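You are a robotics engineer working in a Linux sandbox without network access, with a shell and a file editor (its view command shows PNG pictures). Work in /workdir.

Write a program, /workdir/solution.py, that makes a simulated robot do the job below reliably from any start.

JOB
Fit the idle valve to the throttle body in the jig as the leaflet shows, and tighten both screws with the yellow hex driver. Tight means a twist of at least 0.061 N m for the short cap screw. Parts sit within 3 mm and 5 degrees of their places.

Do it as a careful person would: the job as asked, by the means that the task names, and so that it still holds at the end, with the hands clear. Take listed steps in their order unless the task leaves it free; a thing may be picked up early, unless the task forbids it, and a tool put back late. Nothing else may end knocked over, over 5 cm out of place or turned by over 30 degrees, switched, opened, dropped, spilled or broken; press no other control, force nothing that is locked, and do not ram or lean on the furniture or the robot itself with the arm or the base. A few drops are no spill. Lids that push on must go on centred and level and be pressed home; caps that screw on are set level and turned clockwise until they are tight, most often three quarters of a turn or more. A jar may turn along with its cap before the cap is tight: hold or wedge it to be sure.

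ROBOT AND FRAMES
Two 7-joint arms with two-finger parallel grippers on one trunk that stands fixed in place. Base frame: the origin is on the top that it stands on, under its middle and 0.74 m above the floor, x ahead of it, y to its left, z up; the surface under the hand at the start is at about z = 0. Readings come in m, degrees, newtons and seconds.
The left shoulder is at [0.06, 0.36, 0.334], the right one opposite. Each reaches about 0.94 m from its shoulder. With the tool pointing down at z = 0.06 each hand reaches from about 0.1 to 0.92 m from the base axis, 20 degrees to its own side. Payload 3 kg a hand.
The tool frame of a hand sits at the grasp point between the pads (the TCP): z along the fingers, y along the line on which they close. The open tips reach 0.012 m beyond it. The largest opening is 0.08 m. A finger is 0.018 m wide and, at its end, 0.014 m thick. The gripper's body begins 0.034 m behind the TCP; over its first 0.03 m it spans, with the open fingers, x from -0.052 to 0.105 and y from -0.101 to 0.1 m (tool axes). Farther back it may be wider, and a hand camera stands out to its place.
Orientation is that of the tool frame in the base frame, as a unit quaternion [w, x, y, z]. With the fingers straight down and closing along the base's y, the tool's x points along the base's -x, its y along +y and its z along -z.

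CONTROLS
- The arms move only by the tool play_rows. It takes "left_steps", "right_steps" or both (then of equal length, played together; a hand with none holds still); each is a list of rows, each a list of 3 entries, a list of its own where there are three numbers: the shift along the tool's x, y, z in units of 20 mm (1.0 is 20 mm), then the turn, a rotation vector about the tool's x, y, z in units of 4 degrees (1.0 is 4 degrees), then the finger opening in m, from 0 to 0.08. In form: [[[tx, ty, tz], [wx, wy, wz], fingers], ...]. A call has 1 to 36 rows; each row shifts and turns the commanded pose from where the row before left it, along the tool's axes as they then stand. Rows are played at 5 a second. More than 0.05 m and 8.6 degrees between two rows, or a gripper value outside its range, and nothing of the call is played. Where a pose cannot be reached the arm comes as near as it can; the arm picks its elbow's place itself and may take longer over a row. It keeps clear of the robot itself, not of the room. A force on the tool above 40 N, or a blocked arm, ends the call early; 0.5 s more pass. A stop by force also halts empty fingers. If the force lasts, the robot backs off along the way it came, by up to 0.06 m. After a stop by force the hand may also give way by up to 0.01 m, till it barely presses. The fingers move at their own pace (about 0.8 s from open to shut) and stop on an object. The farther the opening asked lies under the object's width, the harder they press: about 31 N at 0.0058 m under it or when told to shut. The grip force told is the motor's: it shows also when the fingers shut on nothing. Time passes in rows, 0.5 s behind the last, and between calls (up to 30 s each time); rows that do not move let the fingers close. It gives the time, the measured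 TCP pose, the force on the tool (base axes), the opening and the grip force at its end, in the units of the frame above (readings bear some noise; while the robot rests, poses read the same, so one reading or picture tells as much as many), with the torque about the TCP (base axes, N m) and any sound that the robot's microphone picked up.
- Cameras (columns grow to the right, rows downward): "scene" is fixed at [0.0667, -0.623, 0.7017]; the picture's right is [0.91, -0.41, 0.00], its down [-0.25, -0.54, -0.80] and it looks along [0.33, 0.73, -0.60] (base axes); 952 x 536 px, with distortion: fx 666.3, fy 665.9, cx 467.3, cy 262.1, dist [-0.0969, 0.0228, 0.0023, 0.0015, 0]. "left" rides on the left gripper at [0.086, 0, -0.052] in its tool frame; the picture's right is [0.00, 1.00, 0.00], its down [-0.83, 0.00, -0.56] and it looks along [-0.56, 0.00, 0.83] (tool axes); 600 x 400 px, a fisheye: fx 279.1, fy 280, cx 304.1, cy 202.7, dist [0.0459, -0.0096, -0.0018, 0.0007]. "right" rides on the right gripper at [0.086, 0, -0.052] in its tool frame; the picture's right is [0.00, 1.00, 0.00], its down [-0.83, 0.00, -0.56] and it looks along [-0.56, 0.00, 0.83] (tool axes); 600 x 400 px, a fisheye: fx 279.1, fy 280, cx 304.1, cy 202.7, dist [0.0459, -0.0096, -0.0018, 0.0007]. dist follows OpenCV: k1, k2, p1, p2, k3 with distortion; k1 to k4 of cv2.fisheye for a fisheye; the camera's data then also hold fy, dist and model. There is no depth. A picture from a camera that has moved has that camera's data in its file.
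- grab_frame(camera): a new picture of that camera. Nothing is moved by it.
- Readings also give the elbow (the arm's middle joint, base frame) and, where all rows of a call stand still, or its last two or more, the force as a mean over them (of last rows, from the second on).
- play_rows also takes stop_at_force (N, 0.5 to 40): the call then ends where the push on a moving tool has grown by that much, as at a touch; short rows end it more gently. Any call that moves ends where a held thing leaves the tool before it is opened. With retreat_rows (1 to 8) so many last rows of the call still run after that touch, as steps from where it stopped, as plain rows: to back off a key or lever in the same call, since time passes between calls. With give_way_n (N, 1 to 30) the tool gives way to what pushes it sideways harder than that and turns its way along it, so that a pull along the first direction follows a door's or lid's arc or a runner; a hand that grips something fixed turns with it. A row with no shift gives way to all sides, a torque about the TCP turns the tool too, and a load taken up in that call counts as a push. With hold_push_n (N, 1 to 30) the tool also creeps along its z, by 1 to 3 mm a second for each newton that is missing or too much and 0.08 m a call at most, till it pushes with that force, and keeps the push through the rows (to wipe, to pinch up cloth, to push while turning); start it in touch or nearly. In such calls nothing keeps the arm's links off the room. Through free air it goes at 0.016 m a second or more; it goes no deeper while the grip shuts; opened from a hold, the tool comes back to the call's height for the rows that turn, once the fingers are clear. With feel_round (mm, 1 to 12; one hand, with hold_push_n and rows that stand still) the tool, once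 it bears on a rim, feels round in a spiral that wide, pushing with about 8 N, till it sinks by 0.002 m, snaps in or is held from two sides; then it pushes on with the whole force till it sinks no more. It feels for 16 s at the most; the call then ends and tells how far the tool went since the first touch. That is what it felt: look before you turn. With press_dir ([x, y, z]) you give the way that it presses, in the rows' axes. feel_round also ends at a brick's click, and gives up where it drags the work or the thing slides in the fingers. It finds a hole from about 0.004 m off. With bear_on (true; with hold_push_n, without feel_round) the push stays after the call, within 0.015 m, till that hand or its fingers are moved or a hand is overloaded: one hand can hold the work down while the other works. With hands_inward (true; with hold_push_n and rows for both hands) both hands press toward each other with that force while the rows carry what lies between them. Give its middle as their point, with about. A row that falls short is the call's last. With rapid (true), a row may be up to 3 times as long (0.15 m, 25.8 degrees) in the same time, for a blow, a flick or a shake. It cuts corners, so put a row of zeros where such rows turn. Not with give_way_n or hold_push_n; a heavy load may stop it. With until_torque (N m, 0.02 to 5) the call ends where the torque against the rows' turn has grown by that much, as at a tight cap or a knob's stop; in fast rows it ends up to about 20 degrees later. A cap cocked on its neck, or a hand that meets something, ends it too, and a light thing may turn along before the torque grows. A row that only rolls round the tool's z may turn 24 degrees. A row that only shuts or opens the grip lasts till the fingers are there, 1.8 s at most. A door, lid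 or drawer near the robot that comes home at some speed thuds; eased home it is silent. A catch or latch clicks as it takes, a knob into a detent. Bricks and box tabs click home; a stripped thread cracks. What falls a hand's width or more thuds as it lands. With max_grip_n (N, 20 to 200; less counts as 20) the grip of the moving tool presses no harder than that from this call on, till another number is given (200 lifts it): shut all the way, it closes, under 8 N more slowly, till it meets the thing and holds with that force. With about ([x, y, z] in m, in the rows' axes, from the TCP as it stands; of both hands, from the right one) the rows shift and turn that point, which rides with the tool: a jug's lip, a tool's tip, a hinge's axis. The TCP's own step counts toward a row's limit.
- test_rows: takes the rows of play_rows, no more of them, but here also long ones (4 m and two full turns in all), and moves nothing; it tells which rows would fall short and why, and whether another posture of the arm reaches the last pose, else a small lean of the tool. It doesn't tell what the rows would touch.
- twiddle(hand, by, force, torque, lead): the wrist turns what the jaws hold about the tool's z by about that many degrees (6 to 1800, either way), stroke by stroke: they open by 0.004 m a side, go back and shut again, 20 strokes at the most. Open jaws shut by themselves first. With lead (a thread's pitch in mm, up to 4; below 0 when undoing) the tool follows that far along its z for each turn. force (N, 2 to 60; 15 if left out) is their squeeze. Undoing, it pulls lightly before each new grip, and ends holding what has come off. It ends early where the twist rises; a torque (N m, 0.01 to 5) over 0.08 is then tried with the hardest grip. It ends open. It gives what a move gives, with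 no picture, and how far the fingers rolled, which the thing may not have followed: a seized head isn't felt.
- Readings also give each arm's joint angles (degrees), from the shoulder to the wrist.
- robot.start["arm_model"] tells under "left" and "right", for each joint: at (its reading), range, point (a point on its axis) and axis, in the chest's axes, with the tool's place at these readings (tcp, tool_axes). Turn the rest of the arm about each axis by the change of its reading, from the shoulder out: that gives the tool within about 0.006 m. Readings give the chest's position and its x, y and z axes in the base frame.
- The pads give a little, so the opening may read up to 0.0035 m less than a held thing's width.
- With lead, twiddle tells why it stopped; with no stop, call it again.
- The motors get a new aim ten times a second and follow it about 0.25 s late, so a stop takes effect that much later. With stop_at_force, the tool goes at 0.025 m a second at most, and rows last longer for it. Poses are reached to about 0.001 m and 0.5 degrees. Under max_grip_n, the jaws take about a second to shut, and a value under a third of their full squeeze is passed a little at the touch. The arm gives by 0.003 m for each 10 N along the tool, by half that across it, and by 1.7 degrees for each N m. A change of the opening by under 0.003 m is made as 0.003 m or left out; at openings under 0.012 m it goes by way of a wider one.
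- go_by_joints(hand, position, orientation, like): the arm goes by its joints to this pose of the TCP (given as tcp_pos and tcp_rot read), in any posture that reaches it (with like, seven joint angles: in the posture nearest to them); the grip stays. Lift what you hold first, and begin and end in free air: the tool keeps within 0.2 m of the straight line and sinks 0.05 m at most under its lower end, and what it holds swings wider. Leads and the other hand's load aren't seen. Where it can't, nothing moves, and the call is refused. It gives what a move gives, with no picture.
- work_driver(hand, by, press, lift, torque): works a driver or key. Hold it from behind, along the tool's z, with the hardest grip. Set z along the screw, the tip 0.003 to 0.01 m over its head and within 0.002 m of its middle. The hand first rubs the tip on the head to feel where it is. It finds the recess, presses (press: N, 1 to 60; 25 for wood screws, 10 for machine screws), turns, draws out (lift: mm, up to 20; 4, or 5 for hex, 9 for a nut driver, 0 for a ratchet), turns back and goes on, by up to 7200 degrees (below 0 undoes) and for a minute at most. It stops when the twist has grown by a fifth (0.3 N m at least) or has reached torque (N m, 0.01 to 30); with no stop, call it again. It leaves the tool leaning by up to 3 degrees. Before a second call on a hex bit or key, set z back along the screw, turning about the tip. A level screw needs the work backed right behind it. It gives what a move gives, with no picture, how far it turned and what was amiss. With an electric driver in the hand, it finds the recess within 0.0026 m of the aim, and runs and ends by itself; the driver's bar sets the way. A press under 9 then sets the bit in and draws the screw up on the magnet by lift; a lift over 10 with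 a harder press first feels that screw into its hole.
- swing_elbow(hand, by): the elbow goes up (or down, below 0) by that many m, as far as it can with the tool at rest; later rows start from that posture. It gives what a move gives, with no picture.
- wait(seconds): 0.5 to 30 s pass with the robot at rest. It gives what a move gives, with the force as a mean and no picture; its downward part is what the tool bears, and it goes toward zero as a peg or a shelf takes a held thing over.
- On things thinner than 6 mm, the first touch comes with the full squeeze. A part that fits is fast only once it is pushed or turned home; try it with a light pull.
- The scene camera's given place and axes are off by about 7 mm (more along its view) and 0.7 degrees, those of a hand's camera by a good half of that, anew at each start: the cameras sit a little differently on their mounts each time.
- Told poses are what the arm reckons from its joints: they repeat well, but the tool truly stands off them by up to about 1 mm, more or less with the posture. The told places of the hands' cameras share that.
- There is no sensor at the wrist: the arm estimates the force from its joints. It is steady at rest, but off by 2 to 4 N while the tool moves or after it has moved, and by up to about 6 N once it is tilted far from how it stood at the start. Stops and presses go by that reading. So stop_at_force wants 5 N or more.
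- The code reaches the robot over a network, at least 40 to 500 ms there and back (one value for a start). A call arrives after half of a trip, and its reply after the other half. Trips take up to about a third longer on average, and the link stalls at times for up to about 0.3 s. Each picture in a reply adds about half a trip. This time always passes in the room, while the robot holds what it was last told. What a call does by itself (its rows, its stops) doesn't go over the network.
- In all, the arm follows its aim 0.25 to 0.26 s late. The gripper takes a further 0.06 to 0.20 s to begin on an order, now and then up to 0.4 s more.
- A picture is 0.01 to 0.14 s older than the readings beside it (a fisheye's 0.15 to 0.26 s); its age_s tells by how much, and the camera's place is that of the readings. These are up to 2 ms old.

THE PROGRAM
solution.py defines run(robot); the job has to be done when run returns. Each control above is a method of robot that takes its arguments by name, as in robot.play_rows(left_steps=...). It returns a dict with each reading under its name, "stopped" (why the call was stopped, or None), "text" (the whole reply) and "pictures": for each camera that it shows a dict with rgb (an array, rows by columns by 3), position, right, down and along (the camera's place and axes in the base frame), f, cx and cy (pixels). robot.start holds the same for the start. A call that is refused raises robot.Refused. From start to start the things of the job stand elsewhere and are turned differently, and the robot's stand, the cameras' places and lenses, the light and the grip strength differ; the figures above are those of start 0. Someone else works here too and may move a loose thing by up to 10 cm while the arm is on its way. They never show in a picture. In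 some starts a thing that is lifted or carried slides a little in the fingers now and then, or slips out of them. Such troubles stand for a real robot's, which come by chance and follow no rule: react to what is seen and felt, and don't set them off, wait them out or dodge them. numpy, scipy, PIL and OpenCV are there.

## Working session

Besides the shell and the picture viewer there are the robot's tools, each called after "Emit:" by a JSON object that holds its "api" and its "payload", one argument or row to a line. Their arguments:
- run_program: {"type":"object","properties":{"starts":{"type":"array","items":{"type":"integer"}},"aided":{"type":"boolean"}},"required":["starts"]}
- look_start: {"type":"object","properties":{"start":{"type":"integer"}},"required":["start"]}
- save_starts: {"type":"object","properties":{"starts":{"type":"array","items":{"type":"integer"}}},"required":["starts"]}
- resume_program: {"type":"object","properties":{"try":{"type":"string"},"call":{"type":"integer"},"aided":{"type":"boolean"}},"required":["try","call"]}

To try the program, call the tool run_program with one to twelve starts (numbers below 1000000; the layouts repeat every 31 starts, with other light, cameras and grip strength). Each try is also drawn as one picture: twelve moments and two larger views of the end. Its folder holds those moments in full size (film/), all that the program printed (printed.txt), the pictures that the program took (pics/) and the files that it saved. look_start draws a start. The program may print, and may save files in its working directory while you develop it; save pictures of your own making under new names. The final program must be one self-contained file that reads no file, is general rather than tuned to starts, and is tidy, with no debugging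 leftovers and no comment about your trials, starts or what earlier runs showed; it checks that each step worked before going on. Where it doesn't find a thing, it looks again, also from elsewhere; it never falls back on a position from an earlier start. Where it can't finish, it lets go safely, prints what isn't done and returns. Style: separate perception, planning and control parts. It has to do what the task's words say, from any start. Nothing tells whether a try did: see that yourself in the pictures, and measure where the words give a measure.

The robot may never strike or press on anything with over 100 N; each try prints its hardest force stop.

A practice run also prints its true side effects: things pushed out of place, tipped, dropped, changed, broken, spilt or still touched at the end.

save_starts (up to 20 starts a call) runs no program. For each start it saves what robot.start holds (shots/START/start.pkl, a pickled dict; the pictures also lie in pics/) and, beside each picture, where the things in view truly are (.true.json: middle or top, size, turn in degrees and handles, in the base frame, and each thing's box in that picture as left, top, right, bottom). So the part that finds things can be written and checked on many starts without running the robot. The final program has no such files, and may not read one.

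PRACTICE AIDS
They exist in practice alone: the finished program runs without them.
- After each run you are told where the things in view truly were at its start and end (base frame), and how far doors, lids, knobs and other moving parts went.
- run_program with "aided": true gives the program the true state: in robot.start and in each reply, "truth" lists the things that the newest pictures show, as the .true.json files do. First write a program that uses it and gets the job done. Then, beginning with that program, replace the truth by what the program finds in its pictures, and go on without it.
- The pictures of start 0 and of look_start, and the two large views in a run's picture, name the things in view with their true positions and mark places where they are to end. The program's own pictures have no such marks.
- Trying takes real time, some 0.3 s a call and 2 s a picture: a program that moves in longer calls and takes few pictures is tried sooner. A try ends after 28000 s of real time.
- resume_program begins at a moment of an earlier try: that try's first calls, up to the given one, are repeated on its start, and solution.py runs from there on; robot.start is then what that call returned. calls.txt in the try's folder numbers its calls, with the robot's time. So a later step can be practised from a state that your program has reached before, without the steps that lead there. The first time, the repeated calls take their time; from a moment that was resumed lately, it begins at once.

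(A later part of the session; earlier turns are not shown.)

```bash
cd /workdir; cat src/c_perception.py
```

```text
# ======================================================================================
# Perception
# ======================================================================================

def ramp(values, none, full):
    return np.clip((values - none) / (full - none), 0, 1)


def sample(image, pixels):
    flat = pixels.reshape(-1, pixels.shape[-2], 2).astype(np.float32)
    values = cv2.remap(image, flat, None, cv2.INTER_LINEAR, borderMode=cv2.BORDER_REPLICATE)
    return values.reshape(pixels.shape[:-1] + image.shape[2:])


def structure(image):
    """Each pixel's edge direction, as a doubled angle that is as long as the edge is strong, and that strength."""
    across, down = (cv2.Sobel(image, -1, *way, scale=1 / 8) for way in ((1, 0), (0, 1)))
    terms = np.dstack([(across ** 2 - down ** 2).sum(2), (2 * across * down).sum(2), (across ** 2 + down ** 2).sum(2)])
    terms = cv2.GaussianBlur(terms, (0, 0), 0.7)
    return terms[..., :2], terms[..., 2:]


def white_balance(rgb):
    """The gains that take a camera's colour cast out, from a picture that shows mostly the blue table."""
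    pixels = cv2.GaussianBlur(np.asarray(rgb, np.float32), (0, 0), 1.5)[40:330, 100:500].reshape(-1, 3)
    blueness = (pixels[:, 2] - pixels[:, 0]) / (pixels[:, 2] + pixels[:, 0] + 20)
    table = np.median(pixels[blueness >= 0.6 * np.percentile(blueness, 90)], 0) + 1
    return np.clip(TABLE_TINT * table[1] / table, 0.8, 1.25).astype(np.float32)


class View:
    """A hand camera's picture, with its fisheye lens, its pose and what of the robot stands in its way."""

    def __init__(self, picture, side, mount, gains, screens):
        axes = Rotation.from_matrix(np.column_stack([picture[name] for name in ("right", "down", "along")]))
        self.side, self.screens = side, list(screens)
        self.pose = frame(axes.as_matrix(), picture["position"]) @ mount
        self.focal, self.centre = np.array([picture["f"], picture["fy"]]), np.array([picture["cx"], picture["cy"]])
        self.bend = np.r_[picture["dist"][::-1], 1]
        self.image = cv2.GaussianBlur(np.minimum(np.asarray(picture["rgb"], np.float32) * gains, 255), (0, 0), 0.6)

    @property
    def eye(self):
        return self.pose[:3, 3]

    def scale(self, point):
        """The size of a pixel at that point."""
        return np.linalg.norm(point - self.eye) / self.focal[0]

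    def project(self, points):
        local = (points - self.eye) @ self.pose[:3, :3]
        aside = np.hypot(local[..., :1], local[..., 1:2]) + 1e-12
        slant = np.arctan2(aside, local[..., 2:])
        stretch = slant * np.polyval(self.bend, np.minimum(slant, 1.4) ** 2) / aside
        return self.centre + self.focal * local[..., :2] * stretch

    def ground(self, pixels, height=0.0):
        """Where the rays through these pixels come down to a height."""
        flat = (pixels - self.centre) / self.focal
        slant = bent = np.linalg.norm(flat, axis=-1, keepdims=True) + 1e-12
        for _ in range(6):
            slant = bent / np.polyval(self.bend, slant ** 2)
        rays = np.concatenate([np.sin(slant) * flat / bent, np.cos(slant)], -1) @ self.pose[:3, :3].T
        return self.eye + rays * (height - self.eye[2]) / np.minimum(rays[..., 2:], -0.02)

    def frames(self, pixels):
        """Whether pixels lie in the useful part of the picture; the palm fills its lowest rows."""
        rows = pixels[..., 1]
        return (rows > 4) & (rows < 0.88 * len(self.image)) & (np.linalg.norm(pixels - self.centre, axis=-1) < 280)

    def sees(self, points, screens):
        seen = self.frames(self.project(points))
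        for screen in self.screens + list(screens):
            seen[seen] = ~screen.hides(points[seen], self.eye)
        return seen

    def outline(self, thing, screens):
        """The points of a thing's outline that are in sight, in its frame, with their pixels and normals."""
        points, tangents = thing.outline(self.eye)
        seen = self.sees(apply(thing.pose, points), screens)
        points, tangents = points[seen], tangents[seen]
        pixels = self.project(apply(thing.pose, points))
        along = self.project(apply(thing.pose, points + 0.1 * MM * tangents)) - pixels
        return points, pixels, unit(along[:, ::-1] * [-1, 1] + 1e-12)

    def edges(self, thing, screens, span):
        """For the points of its outline: the picture's best edge within span pixels, and how clear it is."""
        points, pixels, normals = self.outline(thing, screens)
        if not len(points):
            return points, normals, np.zeros(0), np.zeros(0)
        steps = np.arange(-span - 1, span + 1.01, 0.5)
        profiles = sample(self.image, pixels[:, None] + steps[:, None] * normals[:, None])
        slopes = np.linalg.norm(profiles[:, 3:] - profiles[:, :-3], axis=2)
        steps = (steps[3:] + steps[:-3]) / 2
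        peaks = (slopes[:, 1:-1] >= slopes[:, :-2]) & (slopes[:, 1:-1] > slopes[:, 2:])
        clarity = peaks * slopes[:, 1:-1] / (slopes[:, 1:-1] + 25)
        best = (clarity * np.exp(-0.5 * (steps[1:-1] / span) ** 2)).argmax(1)
        rows = np.arange(len(best))
        before, peak, after = (slopes[rows, best + k] for k in range(3))
        offsets = steps[best + 1] + np.clip(0.25 * (after - before) / (2 * peak - before - after + 1e-6), -0.25, 0.25)
        return points, normals, (pixels * normals).sum(1) + offsets, clarity[rows, best] ** 2

    def blueness(self):
        red, _, blue = cv2.split(cv2.GaussianBlur(self.image, (0, 0), 0.6))
        return (blue - red) / (blue + red + 20)

    def table_light(self):
        table = self.blueness > 0.15
        return np.median(self.image.mean(2)[table]) if table.any() else self.image.mean()

    def tones(self):
        """For colours of the models, how well each pixel has them."""
        red, green, blue = cv2.split(self.image)
        brass = ramp((red + green - 2 * blue) / (red + green + 2 * blue + 40), 0.05, 0.16)
        black = ramp(self.image.mean(2) / self.table_light, 0.7, 0.45) * ramp(self.blueness, 0.28, 0.18) * (1 - brass)
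        return {"brass": brass, "black": black}

    def mark_steel(self, fixtures):
        """Add the tone of steel that lies about.

        Steel mirrors the room, so it shows only as something small that differs from its background,
        is not bright, and is not one of the fixtures' own edges, holes or bolts.
        """
        window = 1 + 2 * int(np.clip(12 * MM / self.scale(self.ground(self.centre)), 7, 24))
        around = cv2.medianBlur(self.image.round().astype(np.uint8), window).astype(np.float32)
        differs = np.abs(self.image - around).mean(2) / (around.mean(2) + 15)
        differs *= ramp(self.image.mean(2) / np.maximum(around.mean(2), self.table_light), 1.4, 1.1)
        steel = ramp(cv2.morphologyEx(differs, cv2.MORPH_CLOSE, np.ones((3, 3))), 0.06, 0.2) * (1 - self.tones["brass"])
        known = np.zeros(self.image.shape[:2], np.uint8)
        for thing in fixtures:
            points, pixels, normals = self.outline(thing, [other for other in fixtures if other is not thing])
            lengths = 0.6 * thing.grain * self.focal[0] / np.linalg.norm(apply(thing.pose, points) - self.eye, axis=1)
            along = normals[:, ::-1] * [-1, 1] * lengths[:, None]
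            cv2.polylines(known, np.stack([pixels - along, pixels + along], 1).round().astype(np.int32), False, 1, 3)
            corners = [solid.corners[4:] for solid in thing.solids
                       if solid.colour == "metal" and len(solid.polygon) == 4]
            bolts = [solid.corners.mean(0) for solid in thing.solids if len(solid.polygon) == 8]
            for spot in apply(thing.pose, np.vstack([np.zeros((0, 3)), *corners, *bolts])):
                cv2.circle(known, self.project(spot).round().astype(int), int(5 * MM / self.scale(spot)), 1, -1)
        self.tones["steel"] = steel * (1 - cv2.morphologyEx(known, cv2.MORPH_CLOSE, np.ones((5, 5))))

    def ridges(self):
        """Each pixel's edge direction, as a doubled angle, with a length from 0 (no edge) to 1."""
        directions, power = structure(self.image)
        return directions / (power + 3 * np.median(power) + 3)

    def subtract(self, backdrop):
        """Leave out the edges that an earlier view from the same place shows too."""
        news = structure(self.image - backdrop.image)[1] / (structure(self.image)[1] + 1e-3)
        self.ridges = self.ridges * news.clip(0, 1)


class Slack:
    """Leave for things or views to move, all by one twist in their own frames, by about so many mm and degrees."""

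    def __init__(self, movers, millimetres, degrees):
        self.movers = movers
        self.spread = np.r_[np.ones(3) * millimetres * MM, np.ones(3) * np.radians(degrees)] + 1e-7
        self.total = np.zeros(6)


def adjust(views, things, screens, slacks, spans):
    """Move what has slack till the things' outlines lie on the edges in the pictures."""
    spreads = np.concatenate([slack.spread for slack in slacks])
    for span in spans:
        matches = [(view, thing, *view.edges(thing, [other for other in things + screens if other is not thing], span))
                   for view in views for thing in things]
        for _ in range(3):
            stiffness, pull = np.eye(len(spreads)), -np.concatenate([slack.total for slack in slacks]) / spreads
            for view, thing, points, normals, edges, weights in matches:
                points = apply(thing.pose, points)
                across = (view.project(points + np.vstack([0 * X, X, Y, Z])[:, None] * 1e-5) * normals).sum(2)
                misses, gradients = edges - across[0], (across[1:] - across[0]).T / 1e-5
                jacobian = np.zeros((len(points), len(slacks), 6))
                for (k, slack), (mover, sign) in itertools.product(enumerate(slacks), ((thing, 1), (view, -1))):
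                    if mover in slack.movers:
                        axes, levers = sign * mover.pose[:3, :3], points - mover.pose[:3, 3]
                        jacobian[:, k] = np.hstack([gradients @ axes, np.cross(levers, gradients) @ axes])
                jacobian = jacobian.reshape(len(points), len(spreads)) * spreads
                weighted = jacobian.T * 3 * weights / (1 + (misses / (0.3 * span)) ** 2)
                stiffness += weighted @ jacobian
                pull += weighted @ misses
            for slack, step in zip(slacks, (np.linalg.solve(stiffness, pull) * spreads).reshape(-1, 6)):
                slack.total += step
                for mover in slack.movers:
                    mover.pose = mover.pose @ twist(step)


def wobbles(views, millimetres=0.4):
    """Each view's pose is a little off, by the posture of its arm."""
    return [Slack([view], millimetres, 0.08) for view in views]


def match_footprint(views, things, yaws):
    """The pose at which the footprint of things best fits what covers the blue table, and how well."""
    cell = 4 * MM
    xs, ys = np.arange(-0.1, 1.0, cell), np.arange(-0.9, 0.8, cell)
    spots = grid(xs, ys, [3 * MM]).reshape(len(xs), len(ys), 3)
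    covered = np.full(spots.shape[:2], np.nan, np.float32)
    for view in views:
        seen = view.sees(spots.reshape(-1, 3), []).reshape(covered.shape)
        cover = 2 * ramp(sample(view.blueness, view.project(spots)), 0.2, 0.08) - 1
        covered = np.fmin(covered, np.where(seen, cover, np.nan))
    covered = np.nan_to_num(covered).astype(np.float32)
    half = int(max(np.linalg.norm(thing.corners[:, :2], axis=1).max() for thing in things) / cell) + 5
    steps = np.arange(-half, half + 1) * cell
    stencil = grid(steps, steps, [1.5 * MM])
    best = (-1, None)
    for yaw in yaws:
        distances = np.min([thing.at(turn(Z, yaw)).distance(stencil, 0.02) for thing in things], 0)
        inside, rim = (distances < 0) & (distances > -0.03), (distances > 0) & (distances < 0.02)
        weights = (inside / inside.sum() - rim / rim.sum()).reshape(len(steps), -1).astype(np.float32) / 2
        scores = cv2.filter2D(covered, -1, weights, borderType=cv2.BORDER_CONSTANT)
        scores[(spots[..., 0] < 0.15) | (spots[..., 0] > 0.7) | (np.abs(spots[..., 1]) > 0.5)] = -1
        if scores.max() > best[0]:
            best = (scores.max(), shift(spots.reshape(-1, 3)[scores.argmax()] * [1, 1, 0]) @ turn(Z, yaw))
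    return best


def calibrate(views, fixtures, screens, spans):
    """Fit the fixtures and the two cameras' mounts together. Gives the change of each mount."""
    mounts = {side: Slack([view for view in views if view.side == side], (5, 5, 8), 0.5) for side in SIDES}
    slacks = [Slack(fixtures, (10, 10, 0.3), (0, 0, 3)), *mounts.values()]
    adjust(views, fixtures, screens, slacks, spans)
    adjust(views, fixtures, screens, slacks + wobbles(views), (2.5, 2, 1.5))
    return {side: twist(slack.total) for side, slack in mounts.items()}


def edge_match(view, pixels, normals):
    """Up to 1, how well the picture's edges run through these pixels, across their normals."""
    doubled = np.column_stack([normals[:, 0] ** 2 - normals[:, 1] ** 2, 2 * normals.prod(1)])
    return (sample(view.ridges, pixels) * doubled).sum(-1).mean(-1)


def agreement(views, thing, screens):
    """How well a thing's outline lies on the edges of the pictures that show enough of it."""
    outlines = [(view, *view.outline(thing, screens)[1:]) for view in views]
    return np.mean([edge_match(*outline) for outline in outlines if len(outline[1]) > 30] or [0])


def likeness(thing, views, screens, shifts=np.zeros((1, 3))):
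    """From 0 to 1, how much the pictures look like the thing, in its edges and colours, after each shift."""
    edges, tones, weights = [], [], []
    for view in views:
        points, pixels, normals = view.outline(thing, screens)
        patches, colours = thing.patches(view.eye)
        patches = apply(thing.pose, patches)
        telling = np.isin(colours, list(view.tones))
        seen = view.sees(patches, screens) & telling
        if len(points) < 12 or (telling.any() and not seen.any()):
            continue
        moves = (view.project(thing.middle + shifts) - view.project(thing.middle))[:, None]
        edges.append(edge_match(view, pixels + moves, normals))
        shares = {colour: sample(view.tones[colour], view.project(patches[seen & (colours == colour)]) + moves).mean(1)
                  for colour in set(colours[seen])}
        counts = [np.sqrt((seen & (colours == colour)).sum()) for colour in shares]
        tones.append(np.average(list(shares.values()), 0, counts) if shares else np.ones(len(shifts)))
        weights.append(len(points) * (seen.sum() / telling.sum() if shares else 1) / view.scale(thing.middle))
    if not weights:
        return np.zeros(len(shifts))
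    return np.average(edges, 0, weights).clip(0) * np.average(tones, 0, weights)


def best_match(guesses, views, screens, shifts, doubts=(0, 0)):
    """The guesses, each after its best shift, the likeliest first. Doubts discount guesses and shifts."""
    scores = np.array([likeness(guess, views, screens, shifts) for guess in guesses])
    scores *= np.exp(-np.add.outer(*np.atleast_1d(*doubts)))
    return [guesses[k].at(shift(shifts[scores[k].argmax()]) @ guesses[k].pose) for k in np.argsort(-scores.max(1))]


def floor_under(points, fixtures):
    """The height of the table, or of the flat top of a fixture, under each point."""
    heights = np.zeros(len(points))
    for thing in fixtures:
        local = apply(inverse(thing.pose), points)
        for solid in thing.solids:
            if solid.colour in ("metal", "base") and len(solid.polygon) == 4:
                over = ((local > solid.bounds[0]) & (local < solid.bounds[1]))[:, :2].all(1)
                heights[over] = np.maximum(heights[over], thing.pose[2, 3] + solid.high)
    return heights


def laid(model, spot, lean, yaw):
    """A part that rests on a spot, with its middle over it."""
    turned = model.at(turn(Z, yaw) @ turn(X, lean))
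    return model.at(shift(spot - turned.middle * [1, 1, 0] - turned.corners[:, 2].min() * Z) @ turned.pose)


def dropped(part, fixtures):
    """A lying part, with its middle over the same spot, tipped so that it sinks lowest onto table and fixtures."""
    axes = (X, Y) if part.name == "plate" else [unit(np.cross(Z, part.pose[:3, 2]))]
    tips = np.array([turn(axis, tip) for axis in axes for tip in range(-48, 49, 3)])
    points = apply(tips, part.shell(np.ptp(part.bounds, axis=0).max() / 12) - part.middle)
    floors = floor_under((points + part.middle).reshape(-1, 3), fixtures).reshape(points.shape[:2])
    heights = (floors - points[..., 2]).max(1)
    return part.at(shift(np.r_[part.middle[:2], heights.min()]) @ tips[heights.argmin()]
                   @ shift(-part.middle) @ part.pose)


def suspects(model, views, fixtures, screens, middle, reach):
    """Spots within reach of middle where a part's telltale colour shows in the pictures, the best first."""
    size = model.bounds[1] - model.bounds[0]
    cell = max(MM, max(reach) / 300)
    xs, ys = (np.arange(centre - half, centre + half, cell) for centre, half in zip(middle, reach))
    spots = grid(xs, ys, [0])
    spots[:, 2] = floor_under(spots, fixtures)
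    above = spots + size.min() * 0.6 * Z
    total, weight = np.zeros(len(spots)), np.zeros(len(spots))
    for view in views:
        sharpness = view.sees(above, screens) / ((above - view.eye) ** 2).sum(1)
        tone = sample(view.tones[TELLTALE[model.name]], view.project(above).reshape(len(xs), len(ys), 2))
        total, weight = total + sharpness * tone.ravel(), weight + sharpness
    total[fixtures[0].hides(spots, fixtures[0].middle + 20 * Z)] = 0
    total[(MAST.distance(spots, 0.02) < 3 * MM) | (spots[:, 0] < NEAR_EDGE)] = 0
    chart = cv2.GaussianBlur((total / (weight + 1e-6)).reshape(len(xs), len(ys)), (0, 0), 0.35 * size[1] / cell)
    window = np.ones((2 * int(0.4 * min(size.max(), 0.04) / cell) + 1,) * 2, np.uint8)
    peaks = np.flatnonzero((chart == cv2.dilate(chart, window)) & (chart > 0.1))
    peaks = peaks[np.argsort(-chart.flat[peaks])]
    return spots[peaks], chart.flat[peaks]


def settle(thing, views, screens):
    """Fit a resting part's pose to the pictures."""
    upward = np.abs(thing.pose[2, :3]) > 0.6
    slack = Slack([thing], np.where(upward, 0.6, 3), np.where(upward, 8, 1 if abs(thing.pose[2, 2]) > 0.999 else 4))
    views = [copy.copy(view) for view in views]
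    adjust(views, [thing], screens, [slack, *wobbles(views, 0.25)], (4, 3, 2, 1.5))


def merit(thing, views, screens):
    """The likeness of a resting part. Seams and shadows lose by running on beyond its ends."""
    if abs(min(other.distance(thing.shell(3 * MM), 0.01).min() for other in [TABLE, *screens])) > 2.5 * MM:
        return 0.0
    core = apply(thing.pose, np.outer(np.linspace(0.15, 0.85, 5) * thing.bounds[1][2], Z))
    if any(other.distance(core, 1).min() < 0.3 * MM
           or (other.name != "leaflet" and other.hides(core[2:3], core[2] + Z)[0])
           for other in screens):
        return 0.0
    along = thing.pose[:3, 2] * [1, 1, 0] * thing.bounds[1][2]
    scores = likeness(thing, views, screens, np.array([0 * along, along, -along]))
    shown = max(view.sees(thing.shell(3 * MM) + MM * Z, screens).mean() for view in views)
    return (scores[0] - (scores[1:].max() if abs(thing.pose[2, 2]) < 0.5 else 0)) * ramp(shown, 0.2, 0.6)


def examine(model, spot, views, fixtures, screens, askew=False):
    """How well a part that rests near a spot explains the pictures at best, and that part.

    Askew, it does not rest flat but has one end up on a fixture.
    """
    size = model.bounds[1] - model.bounds[0]
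    probe = spot + size.min() * Z + np.array([X, -X, Y, -Y]) * size.min() / 2
    views = sorted(views, key=lambda view: view.scale(spot) / (view.sees(probe, screens).mean() + 0.01))[:3]
    reach = 0.3 * size.max() + 2 * MM
    steps = np.arange(-reach, reach, max(1.5 * views[0].scale(spot), reach / 10))
    turns = [(lean, yaw) for lean in RESTS[model.name]
             for yaw in (range(0, 180, 8) if model is PLATE else range(0, 360, 12) if lean % 180 else [0])]
    if askew:
        flats = [laid(model, spot + step, lean, yaw) for step in grid(*[np.linspace(-reach, reach, 5)] * 2, [0])
                 for lean, yaw in turns if lean % 180 or model is PLATE]
        guesses = [guess for guess, flat in zip([dropped(flat, fixtures) for flat in flats], flats)
                   if angle(guess.pose[:3, 2], flat.pose[:3, 2]) > 5]
        guesses = best_match(guesses, views, screens,
                             grid(*[steps[np.abs(steps) < 0.35 * reach]] * 2, [0]))[:4] if guesses else []
        guesses = [dropped(guess, fixtures) for guess in guesses]
    else:
        floors = floor_under(spot + grid(*[np.linspace(-0.4, 0.4, 15)] * 2, [0]) * size[0], fixtures)
        guesses = [laid(model, np.r_[spot[:2], height], *way) for height in {spot[2], floors.max()} for way in turns]
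        guesses = best_match(guesses, views, screens, grid(steps, steps, [0]))[:4]
    for thing in guesses:
        settle(thing, views, screens)
    return max(((merit(thing, views, screens), thing) for thing in guesses),
               key=lambda guess: guess[0], default=(0, None))


def identify(model, middle, views, fixtures, screens):
    """How well a part near a place explains close views at best, and that part."""
    spots = suspects(model, views, fixtures, screens, middle[:2], (0.03, 0.03))[0][:3]
    spots = [*spots, np.r_[middle[:2], floor_under(middle[None], fixtures)]]
    found = [(*examine(model, spot, views, fixtures, screens), spot) for spot in spots]
    score, part, spot = max(found, key=lambda entry: entry[0])
    room = min(thing.distance(spot[None], 1)[0] for thing in fixtures)
    if score < 0.75 and room < 0.7 * np.ptp(model.bounds, axis=0).max():
        other_score, other = examine(model, spot, views, fixtures, screens, askew=True)
        if 0.9 * other_score > score and sum(agreement([view], other, screens) > 0.25 for view in views) > 1:
            return other_score, other
        tipped = dropped(part, fixtures) if abs(part.pose[2, 2]) < 0.5 else part
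        if angle(tipped.pose[:3, 2], part.pose[:3, 2]) > 4 and merit(tipped, views, screens) > 0.7 * score:
            return score, tipped
    sunk = floor_under(part.middle[None], fixtures)[0] - part.corners[:, 2].min()
    return score, part.at(raised(part.pose, np.clip(sunk, 0, 1.5 * MM)))


def hole_seen(slide, views, screens):
    """Above 0 where the pictures show the slide's hole at its upper end, below 0 at its lower, else 0."""
    length, votes = SLIDE.bounds[1][2], []
    rings = np.array([np.column_stack([circle(radius, corners=12), np.zeros(12)]) for radius in (0.8, 1.6, 2.4, 6)])
    for view, (height, way) in itertools.product(views, ((length, 1), (0, -1))):
        points = apply(slide.pose, rings + height * Z)
        facing = unit(view.eye - points[0, 0]) @ slide.pose[:3, 2] * way
        if facing > 0.5 and view.scale(points[0, 0]) < 0.9 * MM and view.sees(np.vstack(points), screens).mean() > 0.8:
            light = sample(view.image, view.project(points)).mean(2)
            votes.append(way * np.clip(0.62 - np.percentile(light[:3], 20) / np.median(light[3]), -0.3, 0.3))
    return np.mean(votes) if votes else 0.0


def slide_in_bore(slide, views):
    """Whether the pictures show brass, with a hole in it, where the slide's top belongs."""
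    ring = apply(slide.pose, np.column_stack([circle(5.8, corners=24), np.full(24, SLIDE.bounds[1][2])]))
    brass = max(sample(view.tones["brass"], view.project(ring)).mean() for view in views)
    return brass > 0.3 and hole_seen(slide, views, []) > 0


def register(views, fixtures, fitted, screens, loose=()):
    """Bring close views into line with the fixtures, and loose slacks with the views. A fitted plate may turn."""
    slacks = [Slack([part], 0, (0, 0, 2)) for part in fitted if part.name == "plate"] + list(loose)
    things = fixtures + fitted + [slack.movers[0] for slack in loose]
    adjust(views, things, screens, slacks + wobbles(views, 0.4 if loose else 0.8), (3, 2, 1.5) if loose else (5, 3, 2))


def find_held(held, tool, views, fixtures, fitted, screens, doubt):
    """Where a held part truly is, and its likeness.

    It is taken to have slid or swung between the pads only where that fits better by the factor doubt.
    """
    register(views, fixtures, fitted, screens + [held])
    things, pivot, length = fixtures + fitted + screens, tool @ shift(8 * MM * Z), held.bounds[1][2]
    guesses = [held.at(held.pose)]
    if held.name == "driver":
        guesses += best_match([held], views, things, -np.outer(np.arange(0, 0.3 * length, MM), held.pose[:3, 2]))
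    if len(views) > 1:
        lever = np.linalg.norm(held.corners - pivot[:3, 3], axis=1).max()
        swings, slides = np.arange(-8, 9), grid(np.arange(-7, 8), (-1, 0, 1), np.arange(-6, 12)) * MM
        swung = [held.at(pivot @ turn(Y, np.degrees(swing * 1.5 * MM / lever)) @ inverse(pivot) @ held.pose)
                 for swing in swings]
        doubts = np.abs(swings) / 20, np.linalg.norm(slides, axis=1) / 0.04
        guesses += best_match(swung, views, things, slides @ tool[:3, :3].T, doubts)[:3]
    scores = []
    for guess in guesses:
        own = [copy.copy(view) for view in views]
        register(own, fixtures, fitted, screens, [Slack([guess], 1, (0.5, 1, 1))])
        shown = sum(len(view.outline(guess, things)[0]) for view in own)
        nearness = np.exp(-apart(guess.pose, held.pose) / max(0.03, length / 2))
        scores.append((likeness(guess, own, things)[0], np.sqrt(shown), nearness))
    best = np.argmax(np.prod(scores, 1) * ([doubt] + [score > 0.25 for score, *_ in scores[1:]]))
    return guesses[best], scores[best][0]


def find_seated(part, heights, views, fixtures, fitted, screens):
    """Where a part truly is that should be in its seat, or between two heights over it, and its likeness."""
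    register(views, fixtures, fitted, screens + [part])
    shifts = grid(np.arange(-2, 3) * MM, np.arange(-2, 3) * MM, np.arange(*heights, MM))
    spins = np.array(SPINS.get(part.name, [0]))
    part = best_match([part.at(part.pose @ turn(Z, spin)) for spin in spins], views,
                      fixtures + fitted + screens, shifts,
                      (np.abs(spins) / 300, np.linalg.norm(shifts, axis=1) / 0.1))[0]
    register(views, fixtures, fitted, screens, [Slack([part], 1.5, (1.5, 1.5, 4))])
    return part, likeness(part, views, fixtures + fitted + screens)[0]
```

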